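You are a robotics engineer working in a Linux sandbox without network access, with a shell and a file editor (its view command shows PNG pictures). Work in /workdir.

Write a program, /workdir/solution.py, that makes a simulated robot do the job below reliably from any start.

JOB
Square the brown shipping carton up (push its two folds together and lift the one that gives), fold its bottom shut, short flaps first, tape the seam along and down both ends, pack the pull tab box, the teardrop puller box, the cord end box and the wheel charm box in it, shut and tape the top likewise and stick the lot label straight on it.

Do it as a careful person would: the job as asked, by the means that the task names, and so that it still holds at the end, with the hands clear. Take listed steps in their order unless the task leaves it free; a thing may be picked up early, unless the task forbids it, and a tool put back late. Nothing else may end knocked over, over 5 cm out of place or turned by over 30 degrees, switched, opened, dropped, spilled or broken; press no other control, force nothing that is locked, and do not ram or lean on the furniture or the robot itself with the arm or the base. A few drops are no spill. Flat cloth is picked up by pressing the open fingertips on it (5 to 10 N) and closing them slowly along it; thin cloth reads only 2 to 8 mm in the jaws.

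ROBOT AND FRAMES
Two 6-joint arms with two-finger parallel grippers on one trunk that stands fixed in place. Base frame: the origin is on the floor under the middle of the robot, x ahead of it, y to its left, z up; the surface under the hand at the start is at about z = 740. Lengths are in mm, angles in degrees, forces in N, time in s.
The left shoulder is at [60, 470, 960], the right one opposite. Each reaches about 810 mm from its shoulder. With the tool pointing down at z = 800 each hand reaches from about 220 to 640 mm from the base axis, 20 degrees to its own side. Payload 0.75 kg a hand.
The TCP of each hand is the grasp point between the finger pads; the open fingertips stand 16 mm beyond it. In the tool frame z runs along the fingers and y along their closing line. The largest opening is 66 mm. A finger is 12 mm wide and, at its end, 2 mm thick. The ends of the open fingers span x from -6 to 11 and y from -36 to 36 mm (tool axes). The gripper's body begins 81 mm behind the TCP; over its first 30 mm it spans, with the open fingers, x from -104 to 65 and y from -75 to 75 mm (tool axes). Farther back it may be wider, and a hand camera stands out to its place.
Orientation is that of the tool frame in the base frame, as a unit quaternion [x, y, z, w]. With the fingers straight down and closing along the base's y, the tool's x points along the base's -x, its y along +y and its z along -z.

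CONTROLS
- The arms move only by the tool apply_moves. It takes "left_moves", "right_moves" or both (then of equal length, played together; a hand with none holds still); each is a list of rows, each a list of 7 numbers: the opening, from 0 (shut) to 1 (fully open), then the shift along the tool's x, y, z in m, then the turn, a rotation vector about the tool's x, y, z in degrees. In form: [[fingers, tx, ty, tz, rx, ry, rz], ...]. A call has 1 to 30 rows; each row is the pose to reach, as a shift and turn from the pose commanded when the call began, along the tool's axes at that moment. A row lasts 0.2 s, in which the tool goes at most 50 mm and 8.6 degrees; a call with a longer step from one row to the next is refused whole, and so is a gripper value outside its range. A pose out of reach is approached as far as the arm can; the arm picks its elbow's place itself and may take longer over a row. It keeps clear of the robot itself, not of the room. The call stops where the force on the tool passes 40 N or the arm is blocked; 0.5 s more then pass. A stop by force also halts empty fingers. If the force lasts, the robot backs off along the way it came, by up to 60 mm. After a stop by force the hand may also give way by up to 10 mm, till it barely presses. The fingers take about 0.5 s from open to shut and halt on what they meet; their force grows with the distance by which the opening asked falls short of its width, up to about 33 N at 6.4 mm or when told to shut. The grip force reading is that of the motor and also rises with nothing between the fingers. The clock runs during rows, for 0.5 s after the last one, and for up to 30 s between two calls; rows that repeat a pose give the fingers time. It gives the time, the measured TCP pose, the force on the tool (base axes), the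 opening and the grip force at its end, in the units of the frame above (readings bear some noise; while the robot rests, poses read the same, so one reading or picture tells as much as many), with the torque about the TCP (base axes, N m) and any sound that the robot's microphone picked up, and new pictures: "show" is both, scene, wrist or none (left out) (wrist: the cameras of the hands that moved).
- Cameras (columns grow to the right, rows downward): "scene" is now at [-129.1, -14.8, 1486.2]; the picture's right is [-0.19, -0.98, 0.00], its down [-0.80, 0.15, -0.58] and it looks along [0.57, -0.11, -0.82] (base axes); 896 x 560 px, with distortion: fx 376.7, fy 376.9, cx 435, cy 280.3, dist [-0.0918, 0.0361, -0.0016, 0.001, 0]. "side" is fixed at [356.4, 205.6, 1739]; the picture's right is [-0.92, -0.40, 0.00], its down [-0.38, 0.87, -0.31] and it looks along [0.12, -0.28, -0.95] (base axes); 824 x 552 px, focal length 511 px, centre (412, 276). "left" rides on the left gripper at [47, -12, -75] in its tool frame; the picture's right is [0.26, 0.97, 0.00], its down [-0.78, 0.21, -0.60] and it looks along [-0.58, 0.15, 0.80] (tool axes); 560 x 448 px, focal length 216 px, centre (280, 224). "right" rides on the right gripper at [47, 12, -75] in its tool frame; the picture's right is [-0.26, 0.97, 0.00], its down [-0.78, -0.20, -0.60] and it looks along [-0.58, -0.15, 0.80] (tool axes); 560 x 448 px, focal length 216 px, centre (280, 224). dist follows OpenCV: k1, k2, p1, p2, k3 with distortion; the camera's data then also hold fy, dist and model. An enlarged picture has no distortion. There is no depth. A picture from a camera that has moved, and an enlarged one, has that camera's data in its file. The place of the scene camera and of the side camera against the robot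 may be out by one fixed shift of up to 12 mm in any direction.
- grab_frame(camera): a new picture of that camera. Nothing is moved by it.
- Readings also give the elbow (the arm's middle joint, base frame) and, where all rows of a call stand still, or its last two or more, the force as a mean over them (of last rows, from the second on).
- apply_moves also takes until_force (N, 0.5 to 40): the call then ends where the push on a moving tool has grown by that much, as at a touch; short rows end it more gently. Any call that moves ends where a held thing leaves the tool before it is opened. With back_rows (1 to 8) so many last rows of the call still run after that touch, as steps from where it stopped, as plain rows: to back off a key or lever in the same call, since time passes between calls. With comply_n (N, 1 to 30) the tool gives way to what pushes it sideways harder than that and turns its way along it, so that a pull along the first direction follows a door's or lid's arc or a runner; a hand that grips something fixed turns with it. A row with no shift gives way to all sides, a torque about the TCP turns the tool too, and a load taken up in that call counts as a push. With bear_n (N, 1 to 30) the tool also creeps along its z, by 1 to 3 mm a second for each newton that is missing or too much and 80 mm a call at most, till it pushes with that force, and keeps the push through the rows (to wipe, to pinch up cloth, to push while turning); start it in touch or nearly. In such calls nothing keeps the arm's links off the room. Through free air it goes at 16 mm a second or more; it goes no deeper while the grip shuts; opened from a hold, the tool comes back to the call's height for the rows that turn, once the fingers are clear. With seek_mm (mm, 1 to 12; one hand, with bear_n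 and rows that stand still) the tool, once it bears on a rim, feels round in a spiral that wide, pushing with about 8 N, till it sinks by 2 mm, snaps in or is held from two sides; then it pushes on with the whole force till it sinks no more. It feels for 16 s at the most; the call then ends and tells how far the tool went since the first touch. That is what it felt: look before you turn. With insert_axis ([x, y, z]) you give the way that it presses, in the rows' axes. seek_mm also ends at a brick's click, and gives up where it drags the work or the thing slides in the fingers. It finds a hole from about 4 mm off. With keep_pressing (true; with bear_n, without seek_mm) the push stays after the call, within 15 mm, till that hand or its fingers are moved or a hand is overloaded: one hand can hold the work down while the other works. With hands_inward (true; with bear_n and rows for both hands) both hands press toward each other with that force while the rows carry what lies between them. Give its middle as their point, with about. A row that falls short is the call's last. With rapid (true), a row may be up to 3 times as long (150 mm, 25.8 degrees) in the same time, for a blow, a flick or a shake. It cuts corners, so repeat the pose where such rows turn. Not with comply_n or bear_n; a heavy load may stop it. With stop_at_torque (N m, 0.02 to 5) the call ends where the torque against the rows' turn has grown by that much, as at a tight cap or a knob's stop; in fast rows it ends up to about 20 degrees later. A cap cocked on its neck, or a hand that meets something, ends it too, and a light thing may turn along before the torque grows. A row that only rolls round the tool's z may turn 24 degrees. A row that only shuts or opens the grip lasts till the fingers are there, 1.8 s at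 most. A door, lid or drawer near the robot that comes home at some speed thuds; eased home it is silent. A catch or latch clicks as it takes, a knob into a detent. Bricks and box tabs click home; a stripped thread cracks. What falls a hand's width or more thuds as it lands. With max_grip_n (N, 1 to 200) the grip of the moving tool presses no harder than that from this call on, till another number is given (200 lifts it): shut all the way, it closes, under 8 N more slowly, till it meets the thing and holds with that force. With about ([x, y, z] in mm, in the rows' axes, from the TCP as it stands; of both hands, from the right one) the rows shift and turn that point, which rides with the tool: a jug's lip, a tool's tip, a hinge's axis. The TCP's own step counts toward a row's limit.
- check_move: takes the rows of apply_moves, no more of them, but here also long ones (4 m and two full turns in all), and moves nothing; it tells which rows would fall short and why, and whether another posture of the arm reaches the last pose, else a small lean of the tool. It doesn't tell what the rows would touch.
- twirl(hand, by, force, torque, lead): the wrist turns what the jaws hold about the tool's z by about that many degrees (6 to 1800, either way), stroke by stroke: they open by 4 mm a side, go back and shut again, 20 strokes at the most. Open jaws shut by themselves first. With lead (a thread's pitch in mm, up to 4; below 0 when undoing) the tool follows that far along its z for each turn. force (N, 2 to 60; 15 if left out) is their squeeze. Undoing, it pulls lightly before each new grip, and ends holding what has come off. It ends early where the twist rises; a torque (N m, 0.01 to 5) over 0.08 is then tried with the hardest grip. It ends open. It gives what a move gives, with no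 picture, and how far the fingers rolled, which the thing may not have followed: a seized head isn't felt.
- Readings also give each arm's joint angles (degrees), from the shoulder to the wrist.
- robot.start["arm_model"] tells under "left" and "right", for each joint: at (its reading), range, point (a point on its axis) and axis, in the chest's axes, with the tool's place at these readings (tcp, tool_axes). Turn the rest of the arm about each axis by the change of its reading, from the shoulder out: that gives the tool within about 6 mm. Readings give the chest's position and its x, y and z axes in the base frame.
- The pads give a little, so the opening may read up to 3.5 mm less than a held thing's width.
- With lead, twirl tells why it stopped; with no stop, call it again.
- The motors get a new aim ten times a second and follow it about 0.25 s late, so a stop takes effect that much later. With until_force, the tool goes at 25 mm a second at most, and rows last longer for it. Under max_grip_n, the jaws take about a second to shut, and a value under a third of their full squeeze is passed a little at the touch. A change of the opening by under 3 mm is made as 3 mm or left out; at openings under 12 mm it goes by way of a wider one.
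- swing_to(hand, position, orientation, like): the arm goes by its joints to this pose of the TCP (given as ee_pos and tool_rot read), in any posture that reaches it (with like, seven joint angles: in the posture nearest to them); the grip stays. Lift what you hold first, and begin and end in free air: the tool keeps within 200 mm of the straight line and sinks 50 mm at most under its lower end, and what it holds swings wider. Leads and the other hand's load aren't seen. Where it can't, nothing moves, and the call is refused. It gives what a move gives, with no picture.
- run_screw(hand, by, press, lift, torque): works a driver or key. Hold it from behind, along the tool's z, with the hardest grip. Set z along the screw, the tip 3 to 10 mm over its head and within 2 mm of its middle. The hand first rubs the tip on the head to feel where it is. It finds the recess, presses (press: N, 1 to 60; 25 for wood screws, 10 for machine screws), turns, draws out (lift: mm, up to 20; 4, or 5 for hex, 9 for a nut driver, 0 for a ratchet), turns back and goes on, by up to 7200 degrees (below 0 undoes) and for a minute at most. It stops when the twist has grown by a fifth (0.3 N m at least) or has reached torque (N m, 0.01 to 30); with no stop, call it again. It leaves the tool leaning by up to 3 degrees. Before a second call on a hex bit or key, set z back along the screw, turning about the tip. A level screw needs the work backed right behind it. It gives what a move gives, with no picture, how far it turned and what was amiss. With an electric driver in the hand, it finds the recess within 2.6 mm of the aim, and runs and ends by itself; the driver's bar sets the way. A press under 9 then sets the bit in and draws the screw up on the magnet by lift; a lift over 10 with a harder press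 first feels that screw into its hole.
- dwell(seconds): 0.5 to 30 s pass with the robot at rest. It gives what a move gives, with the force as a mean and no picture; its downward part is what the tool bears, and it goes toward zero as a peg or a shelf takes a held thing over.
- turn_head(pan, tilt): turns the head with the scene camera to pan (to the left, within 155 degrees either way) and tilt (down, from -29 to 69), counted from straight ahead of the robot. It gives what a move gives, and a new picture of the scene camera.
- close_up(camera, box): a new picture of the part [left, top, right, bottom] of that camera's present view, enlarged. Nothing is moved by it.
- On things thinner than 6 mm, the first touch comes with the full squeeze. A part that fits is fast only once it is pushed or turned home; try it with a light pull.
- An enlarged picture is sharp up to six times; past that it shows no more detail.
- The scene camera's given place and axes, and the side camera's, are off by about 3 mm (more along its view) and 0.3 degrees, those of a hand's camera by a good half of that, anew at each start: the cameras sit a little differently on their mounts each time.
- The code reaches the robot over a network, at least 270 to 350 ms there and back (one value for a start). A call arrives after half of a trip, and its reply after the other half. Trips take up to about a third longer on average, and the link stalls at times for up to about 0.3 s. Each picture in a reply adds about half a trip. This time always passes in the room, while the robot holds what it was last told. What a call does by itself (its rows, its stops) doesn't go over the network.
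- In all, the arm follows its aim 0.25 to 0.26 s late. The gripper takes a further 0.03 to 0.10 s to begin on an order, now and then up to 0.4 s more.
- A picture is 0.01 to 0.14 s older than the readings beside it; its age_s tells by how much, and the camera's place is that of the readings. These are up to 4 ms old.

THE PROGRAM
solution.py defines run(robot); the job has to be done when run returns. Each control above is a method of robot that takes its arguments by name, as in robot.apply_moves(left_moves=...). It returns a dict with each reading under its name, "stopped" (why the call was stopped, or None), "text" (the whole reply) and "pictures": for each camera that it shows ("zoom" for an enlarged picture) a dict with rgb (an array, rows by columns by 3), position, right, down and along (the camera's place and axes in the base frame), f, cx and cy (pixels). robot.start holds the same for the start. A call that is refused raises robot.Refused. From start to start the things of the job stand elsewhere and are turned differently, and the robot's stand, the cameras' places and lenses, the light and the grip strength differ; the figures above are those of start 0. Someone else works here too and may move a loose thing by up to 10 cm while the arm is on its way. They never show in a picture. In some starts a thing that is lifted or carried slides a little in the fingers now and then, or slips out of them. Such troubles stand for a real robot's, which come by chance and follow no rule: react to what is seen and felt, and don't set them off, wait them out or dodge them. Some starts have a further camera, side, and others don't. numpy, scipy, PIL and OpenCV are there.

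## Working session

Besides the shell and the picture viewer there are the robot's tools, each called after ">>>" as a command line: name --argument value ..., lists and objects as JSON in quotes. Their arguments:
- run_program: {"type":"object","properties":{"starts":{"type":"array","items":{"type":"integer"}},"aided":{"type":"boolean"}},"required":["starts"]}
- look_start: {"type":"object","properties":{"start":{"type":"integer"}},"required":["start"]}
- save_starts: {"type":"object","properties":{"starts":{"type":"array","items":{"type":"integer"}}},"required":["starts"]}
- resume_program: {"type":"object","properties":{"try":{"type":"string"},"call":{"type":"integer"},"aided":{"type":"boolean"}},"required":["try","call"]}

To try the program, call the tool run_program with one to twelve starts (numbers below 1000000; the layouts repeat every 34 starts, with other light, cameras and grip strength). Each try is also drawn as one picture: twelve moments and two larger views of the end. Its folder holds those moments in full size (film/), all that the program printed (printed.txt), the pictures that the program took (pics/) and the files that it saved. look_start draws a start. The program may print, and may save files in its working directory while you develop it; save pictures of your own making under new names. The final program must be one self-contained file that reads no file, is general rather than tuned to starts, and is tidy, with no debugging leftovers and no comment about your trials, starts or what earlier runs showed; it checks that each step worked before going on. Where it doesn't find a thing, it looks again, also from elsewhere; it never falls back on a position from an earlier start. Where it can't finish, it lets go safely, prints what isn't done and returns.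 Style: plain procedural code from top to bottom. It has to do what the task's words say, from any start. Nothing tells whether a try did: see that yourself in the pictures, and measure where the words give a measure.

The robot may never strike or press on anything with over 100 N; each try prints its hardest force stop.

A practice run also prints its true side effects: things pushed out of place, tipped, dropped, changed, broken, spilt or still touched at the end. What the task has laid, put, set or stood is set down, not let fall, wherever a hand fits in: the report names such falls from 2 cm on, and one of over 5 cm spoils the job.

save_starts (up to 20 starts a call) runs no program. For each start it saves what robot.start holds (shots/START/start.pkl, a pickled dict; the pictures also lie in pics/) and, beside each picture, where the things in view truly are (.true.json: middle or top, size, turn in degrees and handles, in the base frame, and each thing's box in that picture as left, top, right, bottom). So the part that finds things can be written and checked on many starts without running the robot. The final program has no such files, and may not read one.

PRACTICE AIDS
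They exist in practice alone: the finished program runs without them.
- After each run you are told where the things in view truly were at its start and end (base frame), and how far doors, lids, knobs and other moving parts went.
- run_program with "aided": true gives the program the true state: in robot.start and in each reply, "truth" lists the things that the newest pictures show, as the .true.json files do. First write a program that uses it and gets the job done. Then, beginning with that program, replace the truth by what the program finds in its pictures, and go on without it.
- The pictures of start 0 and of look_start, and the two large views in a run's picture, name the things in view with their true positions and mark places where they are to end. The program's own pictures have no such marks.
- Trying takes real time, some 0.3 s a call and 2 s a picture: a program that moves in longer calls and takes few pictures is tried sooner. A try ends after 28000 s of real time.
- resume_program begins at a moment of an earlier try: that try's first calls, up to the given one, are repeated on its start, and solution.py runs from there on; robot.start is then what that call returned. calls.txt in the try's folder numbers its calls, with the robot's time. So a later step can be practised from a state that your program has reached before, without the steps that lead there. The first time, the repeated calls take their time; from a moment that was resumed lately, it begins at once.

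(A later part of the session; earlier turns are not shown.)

```bash
cd /workdir && cat dev/vision.py dev/find.py
```

```text
# ---------------------------------------------------------------- pictures

eyes = {}


def mount_eye(camera, picture):
    """Notes a camera's lens and its place: on its hand, or in the base frame for the scene camera."""
    p, R = arm[camera]['read'] if camera in arm else (np.zeros(3), np.eye(3))
    eyes[camera] = dict(camera=camera, position=R.T @ (vec(picture['position']) - p), f=picture['f'],
                        axes=R.T @ np.column_stack([picture[k] for k in ('right', 'down', 'along')]),
                        centre=vec(picture['cx'], picture['cy']), size=vec(picture['rgb'].shape[1::-1]))


def project(view, points):
    local = (vec(points) - view['position']) @ view['axes']
    return local[:, :2] / np.maximum(local[:, 2:], 20) * view['f'] + view['centre']


def cast(view, pixels, z):
    """Where the lines of sight through these pixels meet the level z."""
    rays = np.column_stack([(pixels - view['centre']) / view['f'], np.ones(len(pixels))]) @ view['axes'].T
    return view['position'] + rays * ((z - view['position'][2]) / np.minimum(rays[:, 2], -.01))[:, None]


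def look(camera, points, margin=25):
    """An enlarged picture round these points (margin in mm), with its hues and the camera's true pose."""
    view = dict(eyes[camera])
    if camera in arm:
        p, R = arm[camera]['at'], arm[camera]['facing']
        view.update(position=p + R @ view['position'], axes=R @ view['axes'])
    pixels = project(view, points)
    margin *= view['f'] / np.linalg.norm(np.mean(points, 0) - view['position'])
    box = np.r_[np.clip(pixels.min(0) - margin, 0, view['size'] - 40), np.clip(pixels.max(0) + margin, 40, view['size'])]
    return develop(view, bot.close_up(camera=camera, box=[int(v) for v in box])['pictures']['zoom'])


def develop(view, picture):
    rgb = cv2.GaussianBlur(picture['rgb'].astype(np.float32), (0, 0), 1) + 4
    r, g, b = np.moveaxis(rgb, 2, 0)
    view.update(f=picture['f'], centre=vec(picture['cx'], picture['cy']), red=np.log(r / g), warm=np.log(g / b),
                light=rgb.mean(2), brown=r - b, white=np.log(b))
    view['rgb'] = picture['rgb']  # dbg
    return view


def hue(view, name):
    """The pixels that show card (taped or not), or one of the plain colours."""
    red, warm, light = view['red'], view['warm'], view['light']
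    return {'card': (red > .04) & (red < .6) & (warm > .2) & (red < warm + .05) & (light > 35),
            'orange': (red > .2) & (warm > .62) & (red < warm - .2),
            'yellow': (red > -.08) & (red < .27) & (warm > .72),
            'green': (red < -.4) & (warm > .2),
            'red': (red > .55) & (warm < .5),
            'grey': (np.abs(red + .07) < .1) & (np.abs(warm - .07) < .13) & (light > 60)}[name]


def morph(mask, how, size):
    return cv2.morphologyEx(mask.astype(np.uint8), how, cv2.getStructuringElement(cv2.MORPH_ELLIPSE, (int(size) | 1,) * 2)) > 0


def block(xs, ys, zs):
    return vec([(x, y, z) for x in xs for y in ys for z in zs])


def disc(x, y, radius, zs):
    return vec([(x + radius * cosd(a), y + radius * sind(a), z) for a in range(0, 360, 15) for z in zs])


def at(pose, points):
    """Points shifted and turned by a pose (x, y, yaw)."""
    return vec(points) @ rz(pose[2]).T + [pose[0], pose[1], 0]


def placed(pose, parts):
    return [at(pose, part) for part in parts]


def cover(view, parts):
    """The pixels that these convex parts would cover."""
    mask = np.zeros(view['light'].shape, np.uint8)
    for part in parts:
        cv2.fillConvexPoly(mask, cv2.convexHull(np.clip(project(view, part), -5000, 5000).astype(np.int32)), 1)
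    return mask > 0


def outlines(mask, least=150):
    """The outlines of a mask's patches, largest first."""
    tidy = morph(morph(mask, cv2.MORPH_OPEN, 3), cv2.MORPH_CLOSE, 5)
    found = cv2.findContours(tidy.astype(np.uint8), cv2.RETR_EXTERNAL, cv2.CHAIN_APPROX_NONE)[0]
    return [c[:, 0] for c in sorted(found, key=cv2.contourArea, reverse=True) if cv2.contourArea(c) > least]


def patches(view, mask, z):
    """The mask's patches as rectangles on the level z: (x, y, yaw of the long side, length, width)."""
    found = []
    for line in outlines(mask):
        centre, sides, yaw = cv2.minAreaRect(cast(view, line + .5, z)[:, :2].astype(np.float32))
        found.append(vec(*centre, yaw + 90 * (sides[0] < sides[1]), max(sides), min(sides)))
    return found


def rim(view, mask, parts):
    """Edge pixels of the mask's patches that lie mostly on these parts, without those next to the dark robot."""
    expected = cover(view, parts)
    found = [np.zeros((0, 2), int)]
    if (mask & expected).sum() > 200:
        hidden = morph(~mask & (view['light'] < .62 * np.median(view['light'][mask & expected])), cv2.MORPH_OPEN, 13)
        hidden = morph(hidden, cv2.MORPH_DILATE, 11)
        hidden[:3], hidden[-3:], hidden[:, :3], hidden[:, -3:] = True, True, True, True
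        for line in outlines(mask):
            patch = cv2.fillPoly(np.zeros(mask.shape, np.uint8), [line], 1) > 0
            if (patch & expected).sum() > .35 * min(patch.sum(), expected.sum()):
                found.append(line[~hidden[line[:, 1], line[:, 0]]])
    return np.vstack(found)[::4] + .5


def gaps(view, edge, parts):
    """How far (about in mm) each edge pixel lies outside the silhouette of these convex parts."""
    each = []
    for part in parts:
        pixels = project(view, part)
        hull = pixels[cv2.convexHull(pixels.astype(np.float32), returnPoints=False)[:, 0]]
        normal = (np.roll(hull, -1, 0) - hull)[:, ::-1] * [1, -1]
        normal /= np.linalg.norm(normal, axis=1, keepdims=True) + 1e-9
        each.append((edge @ normal.T - (hull * normal).sum(1)).max(1))
    return (np.min(each, 0) + .5) * np.linalg.norm(parts[0][0] - view['position']) / view['f']


def fit(misses, guess, spread, scales=(20, 12, 12, 8, 6, 4, 3, 2, 2, 1.5, 1, 1, 1, 1)):
    """Least squares that heeds outliers less and less, and stays within about spread of the guess."""
    x, spread = vec(guess), vec(spread)
    for scale in scales:
        r = misses(x)
        J = np.column_stack([(misses(x + d) - r) * 1000 for d in np.eye(len(x)) / 1000])
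        weight = .12 / (scale ** 2 + r ** 2)
        x = x - np.linalg.solve(J.T @ (J * weight[:, None]) + np.diag(spread ** -2), J.T @ (weight * r) + (x - guess) / spread ** 2)
    return x


def overhead(view, image, pose, z, radius, scale):
    """The image as seen from above on the level z: a square round the pose, with its columns along the pose's x."""
    lens = vec([view['f'], 0, view['centre'][0] - .5], [0, view['f'], view['centre'][1] - .5], [0, 0, 1])
    plane = np.column_stack([scale * rz(pose[2])[:, :2], at(pose, [-radius, -radius, z]) - view['position']])
    return cv2.warpPerspective(image.astype(np.float32), lens @ view['axes'].T @ plane, (int(2 * radius / scale) + 1,) * 2,
                               flags=cv2.INTER_LINEAR | cv2.WARP_INVERSE_MAP, borderMode=cv2.BORDER_REPLICATE)


def bright_rectangle(view, image, size, z, near, reach, scale, yaws):
    """The pose within reach at which a level rectangle is brighter than its surroundings on all four sides, and how clearly."""
    soft = cv2.GaussianBlur(image.astype(np.float32), (0, 0), max(scale, 1) * view['f'] / np.linalg.norm(vec(*near[:2], z) - view['position']))
    a, b = np.round(vec(size) / 2 / scale).astype(int)
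    rim_width = max(a, b) + 2
    radius = reach + rim_width * scale
    best = None, -1
    for yaw in yaws:
        dy, dx = np.gradient(overhead(view, soft, (*near[:2], yaw), z, radius, scale), scale)
        steep = np.hypot(dx, dy) + .02 / scale
        ends, sides = cv2.blur(dx / steep, (1, 2 * b - 3)), cv2.blur(dy / steep, (2 * a - 3, 1))
        edges = vec([np.roll(ends, a, 1), -np.roll(ends, -a, 1), np.roll(sides, b, 0), -np.roll(sides, -b, 0)])
        score = (edges.min(0) + edges.mean(0) / 2)[rim_width:-rim_width, rim_width:-rim_width] / 1.5
        j, i = np.unravel_index(score.argmax(), score.shape)
        if score[j, i] > best[1]:
            best = vec(*at((*near[:2], yaw), [i * scale - reach, j * scale - reach, 0])[:2], yaw), score[j, i]
    return best


# ---------------------------------------------------------------- finding things

BOXES = {'pull tab box': 'yellow', 'teardrop puller box': 'green', 'cord end box': None, 'wheel charm box': 'red'}
BOX_HEIGHT, LABEL_LEVEL = 34, 815
RESTS = {'left': vec(240, 520, 1040), 'right': vec(240, -520, 1040)}

# The flat carton: x across its folds, y to the left; its upper layer bulges a little.
FLAT_CARTON = [np.column_stack([part[:, :2], np.interp(part[:, 1], [-260, -40, 110], [751.2, 752, 744.2])]) for part in (
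    block((-45.5, 45.5), (-260.7, -40, 110.5), [0]), block((-117.2, 117.2), (-257.3, -40, 106), [0]),
    block((-120.7, 120.7), (-257.3, -43), [0]))] + [block((-120.7, 120.7), (-107, 106), [743.6])]

# The red parts of the tape gun, x from its handle to its roller.
GUN_HUB, GUN_HANDLE = disc(37.5, 9, 36.5, [793]), block((-150, -22), (-28.3, -8.6), (754, 781))

seen = {}


def square(near, reach):
    return block((near[0] - reach, near[0] + reach), (near[1] - reach, near[1] + reach), (TABLE, TABLE + 60))


def upper_side(yaw):
    return (yaw + 90) % 180 - 90


def card(view, parts):
    """The pixels of bare card, without the table's tint beside it."""
    mask = hue(view, 'card') & (view['warm'] < .62)
    inside = mask & cover(view, parts)
    return mask & (view['brown'] > .55 * np.median(view['brown'][inside])) if inside.any() else mask


def outline_pose(view, mask, parts_at, guess, spread):
    """The pose that puts the silhouette of parts_at(pose) on the mask's edge, and the share of the edge that agrees."""
    edge = rim(view, mask, parts_at(guess))
    if len(edge) < 30:
        return guess, 0
    pose = fit(lambda x: gaps(view, edge, parts_at(x)), guess, spread)
    return pose, np.mean(np.abs(gaps(view, edge, parts_at(pose))) < 2.5)


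def shifted(pose, x, y):
    return vec(*at(pose, [x, y, 0])[:2], pose[2])


def spot_flat_carton(view, near, reach):
    solid = morph(morph(hue(view, 'card') & (view['warm'] < .62), cv2.MORPH_CLOSE, 5), cv2.MORPH_OPEN, view['f'] / 25)
    guesses = [shifted((x, y, upper_side(yaw + 90)), 0, 75) for x, y, yaw, length, width in patches(view, solid, TABLE + 8)
               if 320 < length < 470 and 200 < width < 330]
    for guess in guesses + [near] * (len(near) == 3):
        mask = card(view, placed(guess, FLAT_CARTON))
        pose, share = outline_pose(view, mask, lambda x: placed(x, FLAT_CARTON), guess, [50, 50, 20])
        if share > .5:
            return pose


def spot_gun(view, near, reach):
    red = hue(view, 'red')
    found = patches(view, red, TABLE + 45)
    guesses = [shifted((*hub[:2], np.degrees(np.arctan2(*(hub - handle)[1::-1])) - 12), -38, -9)
               for hub in found if 55 < hub[4] <= hub[3] < 100
               for handle in found if 90 < handle[3] < 190 and handle[4] < 65 and 100 < np.linalg.norm(handle[:2] - hub[:2]) < 165]
    for guess in guesses + [near] * (len(near) == 3):
        pose, share = outline_pose(view, red, lambda x: placed(x, [GUN_HUB, GUN_HANDLE]), guess, [30, 30, 15])
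        if share > .5:
            return pose


def spot_rectangle(view, size, z, near, reach, yaws):
    pose, clear = bright_rectangle(view, view['white'], size, z, near, reach, 2, yaws)
    if clear > .4:
        pose, clear = bright_rectangle(view, view['white'], size, z, pose, 5, .5, pose[2] + np.arange(-4, 4.1, .5))
        return pose if clear > .4 else None


def spot_label(view, near, reach):
    return spot_rectangle(view, (114, 76), LABEL_LEVEL, near, reach, range(-60, 61, 4))


def spot_box(view, near, reach, colour):
    """A coloured box is told by its colour and placed by its label; the white one by its whole top."""
    if colour is None:
        return spot_rectangle(view, (90, 52), TABLE + BOX_HEIGHT, near, reach, range(0, 180, 4))
    for patch in patches(view, hue(view, colour), TABLE + 22):
        if 70 < patch[3] < 140 and 40 < patch[4] < 110:
            pose = spot_rectangle(view, (77, 39), TABLE + BOX_HEIGHT, patch, 24, range(0, 180, 4))
            if pose is not None:
                return pose


# For each thing: how to spot it, its radius, and the middle and reach of the part of the table where it belongs.
THINGS = {'flat carton': (spot_flat_carton, 290, (450, -150), 200), 'tape gun': (spot_gun, 190, (480, -500), 200),
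          'label': (spot_label, 80, (600, 120), 240),
          **{name: (partial(spot_box, colour=colour), 65, (420, 200), 300) for name, colour in BOXES.items()}}


def rest(*hands):
    hands = [h for h in hands if np.linalg.norm(aim(h) - RESTS[h]) > 30]
    if hands:
        move(**{h: [to(vec(*aim(h)[:2], max(aim(h)[2], 1000)))] for h in hands})
        move(**{h: via(h, RESTS[h], DOWN) for h in hands})


def gaze(h, p, target, roll=0):
    """Way points that take a hand to p with its camera on the target."""
    return via(h, p, axes(target - p, np.cross(UP, p - arm[h]['shoulder'])) @ rz(roll) @ ry(22)) + [to()]


def glance(name, camera, near):
    """The pose of a thing in a close view of the place near, or None."""
    spot, radius = THINGS[name][:2]
    return None if near is None else spot(look(camera, square(near, radius), 10), near, 16)


def find(name, hand=None):
    """The pose (x, y, yaw) of a thing on the table: where it was, elsewhere, with the arms out of the way, or from a hand."""
    spot, radius, home, reach = THINGS[name]
    free = [h for h in HANDS if not arm[h]['holds'] and not arm[h]['push'].any()]

    def wide(camera):
        return glance(name, camera, spot(look(camera, square(home, reach + radius / 2), 0), home, reach))

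    for camera in ([hand] if hand else []) + ['scene']:
        pose = glance(name, camera, seen.get(name))
        if pose is not None and moved(seen[name], pose) < 15:
            break
    else:
        note('search', name, pose)
        rest(*free)
        pose = wide('scene')
    for h in sorted(free, key=lambda h: abs(RESTS[h][1] - home[1])):
        if pose is None:
            go(h, gaze(h, (RESTS[h] + vec(*home, 1060)) / 2, vec(*home, TABLE)))
            pose = wide(h)
            rest(h)
    if pose is None:
        raise Trouble(f'the {name} was not found')
    seen[name] = pose
    return pose


def moved(was, now):
    """About how far, in mm, a thing has moved between two poses."""
    return np.hypot(np.linalg.norm(now[:2] - was[:2]), upper_side(now[2] - was[2]))


def hover(name, h, place_over, g=1):
    """Takes a hand to place_over(pose of a thing), until the thing is seen to stay there. Gives its pose."""
    pose, stayed = find(name), False
    for _ in range(4):
        p, R = place_over(pose)
        go(h, to(vec(*aim(h)[:2], max(aim(h)[2], p[2] + 40))))
        go(h, via(h, p + 40 * UP, R, g) + [to(p), to()])
        if not stayed:
            was, pose = pose, find(name, h)
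            stayed = moved(was, pose) < 12
        if stayed and np.linalg.norm(aim(h) - p) < 1:
            return pose
    raise Trouble(f'the {name} does not stay in its place')


def see_carton(parts_at, guess, spread):
    """The opened carton's pose and shape from its silhouette: near a guess, or else all round it."""
    view = look('scene', np.vstack(parts_at(guess)), 120)
    return carton_in(view, parts_at, guess, spread)


def carton_in(view, parts_at, guess, spread):
    mask = hue(view, 'card')
    edge = rim(view, mask, parts_at(guess))
    whole = len(outlines(cover(view, parts_at(guess)))[0]) / 4

    def fitted(start):
        near = edge[np.abs(gaps(view, edge, parts_at(start))) < 30]
        pose = fit(lambda x: gaps(view, near, parts_at(x)), start, spread, (12, 8, 6, 4, 3, 2, 2, 1.5, 1.5, 1.5))
        return pose, np.sum(np.abs(gaps(view, edge, parts_at(pose))) < 2.5) / whole

    pose, support = fitted(guess)
    if support < .5:
        others = [fitted(guess + np.r_[shift, 0]) for shift in block(*[range(-80, 81, 40)] * 2, (-18, 0, 18))]
        pose, support = max([(pose, support + .1)] + others, key=lambda found: found[1])
    noteview('carton', view, mask, parts_at(pose), pose, support, guess)
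    if support < .4:
        raise Trouble('the carton does not look as it should')
    return pose


def table_edges():
    """The x of the table's front edge and the y of its left edge."""
    view = look('scene', block((170, 750), (-400, 620), [TABLE]), 0)
    top = overhead(view, np.log(view['light']), (450, 150, 0), TABLE, 450, 3)
    ahead = np.percentile(top[:210, :140], 85, axis=0)
    front = 3 * np.flatnonzero((ahead < np.median(ahead[-30:]) - .4) | (np.arange(140) < 73))[-1] + 3
    bare = overhead(view, (view['warm'] < .3) & (view['light'] > 55), (450, 150, 0), TABLE, 450, 3)
    return front, 310 + 3 * np.r_[bare[204:274, front // 3 + 20:front // 3 + 110].mean(1) < .4, True].argmax()


# ---------------------------------------------------------------- calibration

# Places and rolls from which each hand's camera views the flat carton.
VIEWS = {'left': [(280, 70, 990, 20), (380, 30, 940, 30), (440, 30, 940, 50), (460, 80, 930, -40), (340, 170, 910, -50),
                  (410, 100, 990, -130), (450, 30, 1020, -160)],
         'right': [(280, -480, 950, -40), (440, -340, 1010, -110), (330, -300, 990, -110), (370, -260, 970, -30),
                   (400, -340, 920, 60), (410, -280, 930, 90), (380, -360, 980, 140)]}

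# Unknowns: the carton's pose; each camera's shift and turn on its mount; each arm's joint offsets and shift.
UNKNOWNS = {'scene': slice(3, 9), 'left': slice(9, 24), 'right': slice(24, 39)}
SPREADS = np.r_[[50] * 3, [7] * 3, [.3] * 3, ([1.7] * 3 + [.17] * 3 + [3] * 6 + [6] * 3) * 2]


def sighting(camera, pose):
    """The flat carton's edge in a new picture, and the arm's readings with it."""
    parts = placed(pose, FLAT_CARTON)
    view = look(camera, at(pose, block((-122, 122), (-260, 110), [TABLE + 6])), 50)
    shot = dict(camera=camera, f=view['f'], centre=view['centre'], edge=rim(view, card(view, parts), parts))
    if camera in arm:
        shot.update(read=arm[camera]['read'], q=vec(latest[camera + '_joint angles'])[JOINTS])
    return shot


def sighting_gaps(shots, x):
    parts, each = placed(x[:3], FLAT_CARTON), []
    for shot in shots:
        camera, error = shot['camera'], x[UNKNOWNS[shot['camera']]]
        p, R = np.zeros(3), np.eye(3)
        if camera in arm:
            (p0, R0, _, _), (p1, R1, _, _) = forward(camera, shot['q']), forward(camera, shot['q'] + error[6:12])
            p, R = shot['read'][0] + p1 - p0 + error[12:], R1 @ R0.T @ shot['read'][1]
        view = dict(shot, position=p + R @ (eyes[camera]['position'] + error[:3]), axes=R @ rot(error[3:6]) @ eyes[camera]['axes'])
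        each.append(gaps(view, shot['edge'], parts))
    return each


def calibrate():
    """Brings both arms and all cameras into one frame by viewing the flat carton from many sides."""
    for _ in range(3):
        pose = find('flat carton')
        shots = [sighting('scene', pose)]
        for places in zip(*VIEWS.values()):
            move(*[gaze(h, vec(place[:3]), at(pose, [0, -75, TABLE]), place[3]) for h, place in zip(HANDS, places)])
            shots += [sighting(h, pose) for h in HANDS]
        rest(*HANDS)
        if moved(pose, find('flat carton')) > 2:
            continue
        shots = [shot for shot in shots if len(shot['edge']) > 30]
        x = fit(lambda x: np.concatenate(sighting_gaps(shots, x)), np.r_[pose, np.zeros(36)], SPREADS,
                (20, 12, 12, 8, 6, 4, 3, 2, 2, 1.5) + (1,) * 10)
        good = [shot['camera'] for shot, gap in zip(shots, sighting_gaps(shots, x)) if np.median(np.abs(gap)) < 1.5]
        note('calibrated', x, [np.median(np.abs(gap)) for gap in sighting_gaps(shots, x)])
        if 'scene' in good and all(good.count(h) >= 5 for h in HANDS):
            break
    else:
        raise Trouble('the arms and cameras could not be calibrated')
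    for camera, eye in eyes.items():
        error = x[UNKNOWNS[camera]]
        eye.update(position=eye['position'] + error[:3], axes=rot(error[3:6]) @ eye['axes'])
        if camera in arm:
            arm[camera].update(offset=error[6:12], shift=error[12:])
    take_readings(dict(latest))
    for h in HANDS:
        restart(h)
    seen['flat carton'] = x[:3]
```

```bash
cd /workdir && cat dev/prep.py dev/m2.py
```

```text
# ---------------------------------------------------------------- making room

PLATE_FRONT, PLATE_TOP = 185, 846
HAND_BODY = np.vstack([block((-22, 30), (-75, 75), (-108, -81)), block([65], (-24, 24), (-95, -73)), block([-104], (-22, 22), (-140, -100))])
LIP_PLACES, HOOK_X = (0, 25, 50), -35


def outline(pose, xs, ys):
    """A rectangle on the table, by its corners in order."""
    return at(pose, [(xs[0], ys[0], 0), (xs[1], ys[0], 0), (xs[1], ys[1], 0), (xs[0], ys[1], 0)])[:, :2]


def apart(a, b):
    """The gap between two such rectangles; below zero they overlap."""
    gaps_found = []
    for one, other in ((a, b), (b, a)):
        normal = (np.roll(one, -1, 0) - one)[:, ::-1] * [1, -1]
        normal /= np.linalg.norm(normal, axis=1, keepdims=True)
        gaps_found.append(((other @ normal.T).min(0) - (one * normal).sum(1)).max())
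    return max(gaps_found)


def feeder_outline():
    return outline(seen['label'], (-58, 88), (-61, 61))


def gun_outlines():
    return [outline(seen['tape gun'], *sides) for sides in (((-16, 92), (-30, 48)), ((-1, 77), (-45, 63)), ((-154, 0), (-31, -6)),
                                                           ((-35, 155), (-64, 25)))]


def hook(pose, angle, out=0):
    """Place and orientation for the right finger that holds the right fold up while the walls stand at that angle."""
    fold = vec(HOOK_X, -110 - 150 * cosd(angle) - 4 * sind(angle), 744 + 150 * sind(angle) - 4 * cosd(angle))
    under, slope = np.interp(angle, [2, 25], [4, 14]), max(angle, 54)
    return (at(pose, fold + under * vec(0, cosd(slope), -sind(slope)) - out * vec(0, sind(slope), cosd(slope))),
            rz(pose[2]) @ rx(np.interp(angle, [60, 150], [30, 50])) @ DOWN)


def lip_hold(pose, x, y, z):
    """Place and orientation for the shut left fingers, leaning back so that the upper layer can rise past them."""
    return at(pose, [x, y, z]), rz(pose[2]) @ ry(-45) @ rx(-10) @ rz(-78) @ DOWN


def far_things():
    """Points of whatever stands behind the flat carton, told by its sharp edges."""
    x, y = seen['label'][:2]
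    view = look('scene', block((x, x + 200), (y - 550, y), [TABLE]), 0)
    dy, dx = np.gradient(overhead(view, cv2.GaussianBlur(np.log(view['light']), (0, 0), 1.5), (x + 230, y - 320, 0), TABLE, 220, 2), 2)
    points = np.argwhere(np.hypot(dx, dy)[:, :90] > .025)[::5, ::-1] * 2.0 + [x + 10, y - 540]
    known = [outline(seen['flat carton'], (-140, 145), (-280, 130)), outline(seen['tape gun'], (-160, 240), (-140, 80))]
    return vec([(x + 200, y)] + [p for p in points if all(cv2.pointPolygonTest(k.astype(np.float32), tuple(p), False) < 0 for k in known)])


def room_round(pose, ys, things, behind):
    """The gap between the carton, reaching that far to its right and left, and the other things."""
    beyond = (behind - pose[:2]) @ rz(pose[2])[:2, :2]
    return min(np.maximum(beyond[:, 0] - 122, beyond[:, 1] - ys[1] - 30).min(),
               *[apart(outline(pose, (-122, 122), ys), thing) for thing in things])


def lip_room(pose, y):
    return min(hand_room('left', *lip_hold(pose, -129, y, 746)), hand_room('left', *lip_hold(pose, -112, y, 744)))


def squaring_room(pose, front, things, behind):
    """The least room, in mm, that the arms, the table and the other things leave for squaring the carton at a pose."""
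    return min(max(lip_room(pose, y) - y / 5 for y in LIP_PLACES), room_round(pose, (-262, 198), things, behind),
               555 - np.linalg.norm(at(pose, [HOOK_X, -170, 1000]) - arm['right']['shoulder']),
               at(pose, [(-125, -265, 0), (HOOK_X - 30, -373, 0)])[:, 0].min() - PLATE_FRONT,
               at(pose, [(-140, 50, 0), (-125, 0, 0), (HOOK_X - 10, -275, 0)])[:, 0].min() - front,
               *[apart(outline(pose, (HOOK_X - 25, HOOK_X + 25), (-360, -260)), thing) for thing in things])


def squaring_pose(front, things, behind):
    """A pose with room for squaring, near to where the flat carton lies."""
    def merit(pose):
        return min(squaring_room(pose, front, things, behind), 15) - np.linalg.norm((pose - seen['flat carton']) * [1, 1, 3]) / 30

    best = max([seen['flat carton'], *block(range(400, 540, 20), range(-280, 0, 20), range(-36, 10, 9))], key=merit)
    for step in (10, 5):
        best = max(best + block(*[(-step, 0, step)] * 3) * [1, 1, .45], key=merit)
    return best


def drag_flat_carton(goal, front, things, behind):
    """Slides the flat carton to the goal under the right fingertips, round whatever is in the way."""
    def press(pose, z, push=(0, 0, 0)):
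        return to(at(pose, [0, -120, z]), rz(pose[2]) @ DOWN, 1, push)

    def fits(pose, slack):
        return squaring_room(pose, front, things, behind) > min(squaring_room(goal, front, things, behind), 12) - slack

    def path(detour):
        middle = (pose + goal) / 2 + detour * [1, 1, (goal - pose)[2] / 100]
        return [between(a, b, f) for a, b in ((pose, middle), (middle, goal)) for f in (1 / 3, 2 / 3, 1)]

    arm['right']['contact'] = TIP
    for _ in range(4):
        pose = find('flat carton')
        if fits(pose, 5):
            return
        way = path(max(block(*[range(-60, 61, 30)] * 3), key=lambda detour: sum(
            min(room_round(p, (-260, 110), things, behind), 6) for p in path(detour)) - np.linalg.norm(detour) / 20))
        go('right', via('right', *press(pose, 860)[:3]))
        if moved(pose, find('flat carton')) > 6:
            continue
        go('right', press(pose, 765), step=25)
        go('right', [press(pose, 749), press(pose, 749, -5 * UP), to()], step=5)
        pulls = [3 * unit(at(b, [0, -120, 0]) - at(a, [0, -120, 0]) + UP) - 5 * UP for a, b in zip([pose] + way, way)]
        go('right', [press(p, 749, pull) for p, pull in zip(way, pulls)] + [to(), to(), to(push=-2 * UP)], step=8, turn=2.5)
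        go('right', [press(goal, 753), press(goal, 765), press(goal, 900)], step=25)
        seen['flat carton'] = goal
        flat_report('dragged', goal)
    if not fits(find('flat carton'), 15):
        raise Trouble('the flat carton could not be slid to a free place')


# ---------------------------------------------------------------- boxes

def box_outline(pose):
    return outline(pose, (-45, 45), (-26, 26))


def box_grip(pose, floor, lean, low, tilt=0):
    """Place and orientation of fingertips that hold a box that low, leaning along it, with the box rocked on an edge by tilt."""
    edge = 26 * np.sign(tilt)
    return (at(pose, vec(0, -edge, floor) + rx(tilt) @ [15 - (lean - 20) * .8, edge, low]),
            rz(pose[2]) @ rx(tilt) @ ry(-lean) @ DOWN)


def hand_room(h, p, R):
    """The room, in mm, that a fingertip pose leaves to the robot's base plate and to the end of the arm's easy reach."""
    body = (HAND_BODY - TIP) @ R.T + p
    return min(np.maximum(body[:, 0] - PLATE_FRONT, body[:, 2] - PLATE_TOP).min(),
               570 - np.linalg.norm(p - 216 * R[:, 2] - arm[h]['shoulder']))


def strain(h, p, R):
    """How awkward a pose of the fingertips is for the arm; under 100 it is easy."""
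    cramped = 8 * max(0, 10 - hand_room(h, p, R))
    if cramped > 300:
        return 1000
    p = p - R @ TIP
    q, miss = inverse(h, p, R, posture(h, p, R))
    return (cramped + 50 * miss + abs(q[5]) / 2 + abs(q[3]) / 4 + 5 * max(0, 30 - q[4])
            + 10 * max(0, abs(q[3]) - 150, abs(q[5]) - 150))


def finger_room(name, pose):
    """The gap that the open fingers round a box leave to the other boxes and the feeder."""
    others = [box_outline(seen[other]) for other in BOXES if other != name and other in seen]
    return min([apart(outline(pose, (-12, 28), (-39, 39)), other) for other in others]
               + [apart(outline(pose, (-25, 20), (-52, 52)), feeder_outline())])


def easiest_grip(name, pose, leans=(20,), tilts=(0,)):
    """How awkward the best grip on a box is, and that grip: the box's pose (maybe turned by half), lean and tilt."""
    grips = [(strain('left', *box_grip(way, TABLE + 10, lean, 10, tilt)) + 12 * max(0, 6 - finger_room(name, way))
              + lean - 20 + 2.5 * abs(tilt), way, lean, tilt) for way in (pose, pose + [0, 0, 180]) for lean in leans for tilt in tilts]
    return min(grips, key=lambda grip: grip[0])


def take_box(name, low, height, leans=(20,), tilts=(0,)):
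    """Picks a box up by its long sides and lifts it by that height."""
    a = arm['left']
    a['contact'] = TIP
    grip = []

    def place_over(pose):
        grip[:] = easiest_grip(name, pose, leans, tilts)[1:]
        p, R = box_grip(grip[0], TABLE, grip[1], 10, grip[2])
        return p - 85 * R[:, 2], R

    pose = hover(name, 'left', place_over)
    was, lean, tilt = grip
    box_report('hover', name, was, pose)
    pose = vec(*pose[:2], was[2] + upper_side(pose[2] - was[2]))
    p, R = box_grip(pose, TABLE, lean, low, tilt)
    p, out = p + .45 * tilt * rz(pose[2])[:, 1], rz(pose[2]) @ rx(tilt) @ UP
    go('left', to(p + (46 - low) * out, R))
    settle('left')
    go('left', [to(p)] + SHUT_JAWS + [to(), to()], step=10, max_grip_n=14)
    if not 46 < a['width'] < 56 + abs(tilt) / 4:
        raise Trouble(f'the {name} was not gripped')
    a['holds'] = name
    go('left', [to(p + 15 * UP), to(p + height * UP)], step=20)
    box_report('lifted', name)


def put_box(pose, floor, clear, lean, low, tilt=0):
    """Sets the held box down there, from that height; tilted, it lands on one edge and rocks flat."""
    p, R = box_grip(pose, floor, lean, low, tilt)
    above, out = vec(p[0], p[1], clear), rz(pose[2]) @ rx(tilt) @ UP
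    go('left', via('left', above, R))
    settle('left')
    box_report('above', arm['left']['holds'])
    go('left', [to(p + 18 * UP)], step=15)
    go('left', [to(p + UP), to()], step=5)
    arm['left']['holds'] = None
    go('left', [to(p + 2 * UP, g=.92), to(), to(), to(p + 25 * out), to(above + 9 * (out - UP))], step=20)
    go('left', to(g=1), max_grip_n=200)


def parking_room(pose, zones):
    return min(apart(box_outline(pose), zone) for zone in zones)


def park_box(name, zones, edges):
    """Takes a box out of the zones that the work needs, to a free place on the left."""
    pose, tilts = find(name), (0, -10, 10, -20, 20)
    if parking_room(pose, zones) > 0 and easiest_grip(name, pose)[0] < 170:
        return
    lean = easiest_grip(name, pose, (20, 35), tilts)[2]
    others = [box_outline(seen[other]) for other in BOXES if other != name] + [feeder_outline()]
    for place in sorted(block(range(290, 620, 6), range(200, 480, 10), [90]), key=lambda place: place[0] + abs(place[1] - 290) / 3):
        corners = box_outline(place)
        if (corners[:, 0].min() > edges[0] + 5 and corners[:, 1].max() < edges[1] - 5 and parking_room(place, zones) > 5
                and parking_room(place, others) > 24 and easiest_grip(name, place, [lean])[0] < 150):
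            break
    else:
        raise Trouble(f'there is no place for the {name}')
    passing = min(apart(outline(between(pose, place, f), (-50, 50), (-50, 50)), feeder_outline()) for f in (0, .2, .4, .6, .8))
    height = 62 if passing > 15 else 98
    take_box(name, 10, height, [lean], tilts)
    put_box(easiest_grip(name, place, [lean])[1], TABLE, TABLE + 12 + height, lean, 10)
    seen[name] = place
    box_report('parked', name, place)
    go('left', to(vec(*aim('left')[:2], 860)))
    if parking_room(find(name, 'left'), zones) < -5:
        raise Trouble(f'the {name} is still in the way')


def park_boxes(goal, edges):
    """Parks the boxes on the left, clear of the work and of the carton as it is squared at the goal."""
    zones = [outline((0, 0, 0), (0, x), (-400, y)) for x, y in ((900, 150), (470, 228))] + [outline(goal, (-130, 130), (0, 200))]
    waiting = list(BOXES)
    while waiting:
        name = max(waiting, key=lambda name: min(finger_room(name, seen[name]), 8) + seen[name][1] / 100)
        attempt(park_box, name, zones, edges)
        waiting.remove(name)
    rest('left')


# ---------------------------------------------------------------- squaring

def tube(shape):
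    """The opened carton on its side: shape is its pose and the angle of its end walls."""
    base = block((-120, 120), np.array([-1, 1]) * (111 + 3 * sind(shape[3])), [741])
    return [at(shape, np.vstack([base, base + [0, -150 * cosd(shape[3]), 4 + 152 * sind(shape[3])]]))]


def follow_flat_carton(pose):
    pose = glance('flat carton', 'scene', pose)
    if pose is None:
        raise Trouble('the flat carton is not where it was')
    seen['flat carton'] = pose
    return pose


def hold_lip(pose, y):
    """Presses the left fingers on the narrow lip by which the carton's lower layer stands out."""
    go('left', to(*lip_hold(pose, -129, y + 15, 762)), step=20)
    go('left', to(*lip_hold(pose, -129, y + 15, 750)), step=5)
    if not feel({'left': -UP}, hold=2):
        raise Trouble('the table was not felt')
    table, lift, ahead = point('left')[2], 6.5, rz(pose[2])[:, 0]
    for _ in range(3):
        go('left', [to(*lip_hold(pose, -129, y + 15, table + lift + 7), push=[0, 0, 0]), to(), to(*lip_hold(pose, -128, y, table + lift)), to()], step=5)
        settle('left')
        go('left', [to(*lip_hold(pose, -116, y, table + lift)), to(*lip_hold(pose, -113, y, table + lift - 3))], step=3)
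        note('lip in', y, point('left')[2] - table)
        feel({'left': unit(.35 * ahead - UP)}, hold=5)
        height = point('left')[2] - table
        note('lip', table, lift, height)
        if 1.5 < height < 6:
            return go('left', to(push=2 * ahead - 10 * UP))
        lift += -2 if height > 6 else 1
        go('left', to(aim('left') + 12 * UP - 8 * ahead, push=[0, 0, 0]))
        pose = follow_flat_carton(pose)
    raise Trouble('the lip of the carton was not felt')


def square_carton(goal, front, things, behind):
    """Holds the left fold's side down, pushes the right fold toward it and lifts that until the carton stays square."""
    drag_flat_carton(goal, front, things, behind)
    arm['left']['contact'], arm['right']['contact'] = vec(6, 2, 16), vec(2.5, -33, 16)
    pose = seen['flat carton']
    y = max(LIP_PLACES, key=lambda y: min(lip_room(pose, y), 18) - y / 8)
    move(via('left', *lip_hold(pose, -125, y + 40, 850), 0), via('right', at(pose, [HOOK_X, -275, 850]), hook(pose, 2)[1], 1))
    if moved(pose, follow_flat_carton(pose)) > 6:
        raise Trouble('the flat carton was moved')
    hold_lip(pose, y)
    pose = follow_flat_carton(pose)
    go('right', [to(at(pose, [HOOK_X, -272, 765]))], step=20)
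    go('right', [to(at(pose, [HOOK_X, -272, 750]))], step=5)
    feel({'right': -UP}, hold=2)
    low, (ahead, across, _) = (point('right')[2] - TABLE) * UP, rz(pose[2]).T

    def sweep(angles, push):
        go('right', [to(hook(pose, angle)[0] + low, hook(pose, angle)[1], push=push * across) for angle in angles], step=10)

    go('right', to(hook(pose, 2, -1)[0] + low, push=1.5 * across), step=3)
    sweep(range(5, 41, 5), 1)
    flat_report('40')
    shape, angle = see_carton(tube, np.r_[pose, 40], [10, 10, 5, 15]), 40
    if abs(shape[3] - 40) > 10:
        sweep(range(35, 4, -5), 0)
        raise Trouble('the carton did not open')
    for time in range(5):
        pose = shape[:3]
        sweep(np.linspace(angle, 139, 16), 1)
        flat_report('top')
        sweep(np.linspace(139, 72, 12), 0)
        flat_report('rest')
        shape, angle = see_carton(tube, np.r_[pose, 86], [10, 10, 5, 15]), 72
        if time and shape[3] > 84:
            break
    else:
        raise Trouble('the carton does not stay square')
    move([to(push=[0, 0, 0]), to(aim('left') - 10 * ahead + 12 * UP), to(lip_hold(pose, -150, y + 60, 900)[0])],
         [to(), to(aim('right') - 25 * across + 25 * UP), to(aim('right') - 60 * across + 100 * UP)])
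    rest('left')
    seen['tube'] = shape


def stand_carton_up(goal):
    """Pinches the upper flap of the carton's bottom and stands the carton on its head at the goal."""
    def pinch(Q, middle, bend=0, back=0):
        R = ry(bend) @ axes([cosd(30), sind(30), 0], -UP)
        return middle + Q @ ([-46, 0, 76.5] + ry(bend) @ [-62, 0, 0] - back * R[:, 2]), Q @ R

    a = arm['right']
    a['contact'] = PAD
    shape = seen['tube'] = see_carton(tube, seen['tube'], [40, 40, 20, 5])
    lying, middle = rz(shape[2]), at(shape, [0, -75 * cosd(shape[3]), 818])
    p, R = pinch(lying, middle, 15, 45)
    go('right', via('right', p + 60 * UP, R, .8) + [to(p - 4 * UP)])
    if moved(shape, see_carton(tube, shape, [30, 30, 15, 5])) > 12:
        raise Trouble('the carton was moved')
    go('right', [to(pinch(lying, middle, 15)[0] - 8 * UP), to(g=.4), to(*pinch(lying, middle, 15), 0), to(), to(), to()], step=15)
    if a['width'] < .8:
        raise Trouble("the carton's flap was not gripped")
    a['holds'] = 'carton'
    go('right', to(*pinch(lying, middle + 25 * UP, 5)), step=10)
    upright, halfway = rz(goal[2]) @ ry(90), vec(goal[0], middle[1], 862)
    turn = rotvec(upright @ lying.T)
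    go('right', [to(*pinch(rot(turn * f) @ lying, between(middle, halfway, f) + (10 + 40 * sind(162 * f)) * UP)) for f in (.25, .5, .75, 1)]
       + [to(*pinch(upright, vec(*goal[:2], 880)))], step=25, turn=5)
    go('right', [to(*pinch(upright, vec(*goal[:2], 859))), to()], step=6)
    a['holds'] = None
    go('right', [to(g=.6), to(), to(), to(aim('right') - 55 * a['R'][:, 2])], step=15)
    stand_at(goal)
    rest('right')
    locate(BOTTOM + FLAP)


def job(robot):
    if 'STATE' in globals():
        resume(robot)
    else:
        MEM.update(side='side' in robot.start['pictures'], aided='truth' in robot.start)
        start_arms(robot)
        for h in HANDS:
            mount_eye(h, robot.start['pictures'][h])
            restart(h)
        rest(*HANDS)
        if not DRY:
            mount_eye('scene', bot.turn_head(pan=-7, tilt=52)['pictures']['scene'])
            calibrate()
        edges = table_edges()
        for name in ('tape gun', 'label', *BOXES):
            find(name)
        home = seen['tape gun']
        attempt(park_gun)
        things, behind = gun_outlines() + [feeder_outline()], far_things()
        MEM.update(edges=edges, things=things, behind=behind, goal=squaring_pose(edges[0], things, behind), home=home)
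        note('goal', MEM['goal'], seen['flat carton'], edges)
    edges, things, behind, goal, home = (MEM[k] for k in ('edges', 'things', 'behind', 'goal', 'home'))
    ahead = np.clip(edges[0] - 305, 0, 20)
    work = vec(378 + ahead, -88, 21)
    if stage('park'):
        park_boxes(goal, edges)
    if stage('square'):
        attempt(square_carton, goal, edges[0], things, behind)
    if stage('stand'):
        attempt(stand_carton_up, vec(385 + ahead, -45, 0))
    for end, top in (('b', BOTTOM), ('t', TOP)):
        if top == TOP:
            if stage('flip'):
                turn_over(vec(min(375 + ahead, seen['label'][0] - 192), 50, -2))
                rest('right')
            for name, place in zip(BOXES, PACKING):
                if stage('pack' + name[0]):
                    attempt(pack_box, name, *place)
            if stage('shift'):
                shift_carton(TOP + FLAP, work)
                locate(TOP + FLAP)
        if stage('short' + end):
            fold_short_flaps(top, work)
        if stage('long' + end):
            fold_long_flaps(top)
        if stage('gun' + end):
            attempt(take_gun)
        if stage('tape' + end):
            tape_seam(top)
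        if stage('back' + end):
            put_gun_down(home if top == TOP else seen['tape gun'])
            rest(*HANDS)
            if not DRY: snap('scene', 'taped' + end, on(0, 0, top), 400); MEM['side'] and snap('side', 'tapeds' + end, on(0, 0, top), 400)
    if stage('label'):
        if seen['label'][1] < 105:
            shift_carton(TOP, vec(work[0], seen['label'][1] - 200, 21))
            rest('right')
        take_label()
    if stage('stick'):
        stick_label()
    if not DRY: snap('scene', 'end', on(0, 0, TOP), 400)


def run(robot):
    try:
        job(robot)
    except Done:
        pass
    except Trouble as trouble:
        import traceback
        print('TROUBLE', trouble, [f'{f.name}:{f.lineno}' for f in traceback.extract_tb(trouble.__traceback__)])
        if DRY: raise
    if not DRY and not globals().get('WATCH'):
        snap('scene', 'last'); bot.turn_head(pan=150, tilt=-25)
```

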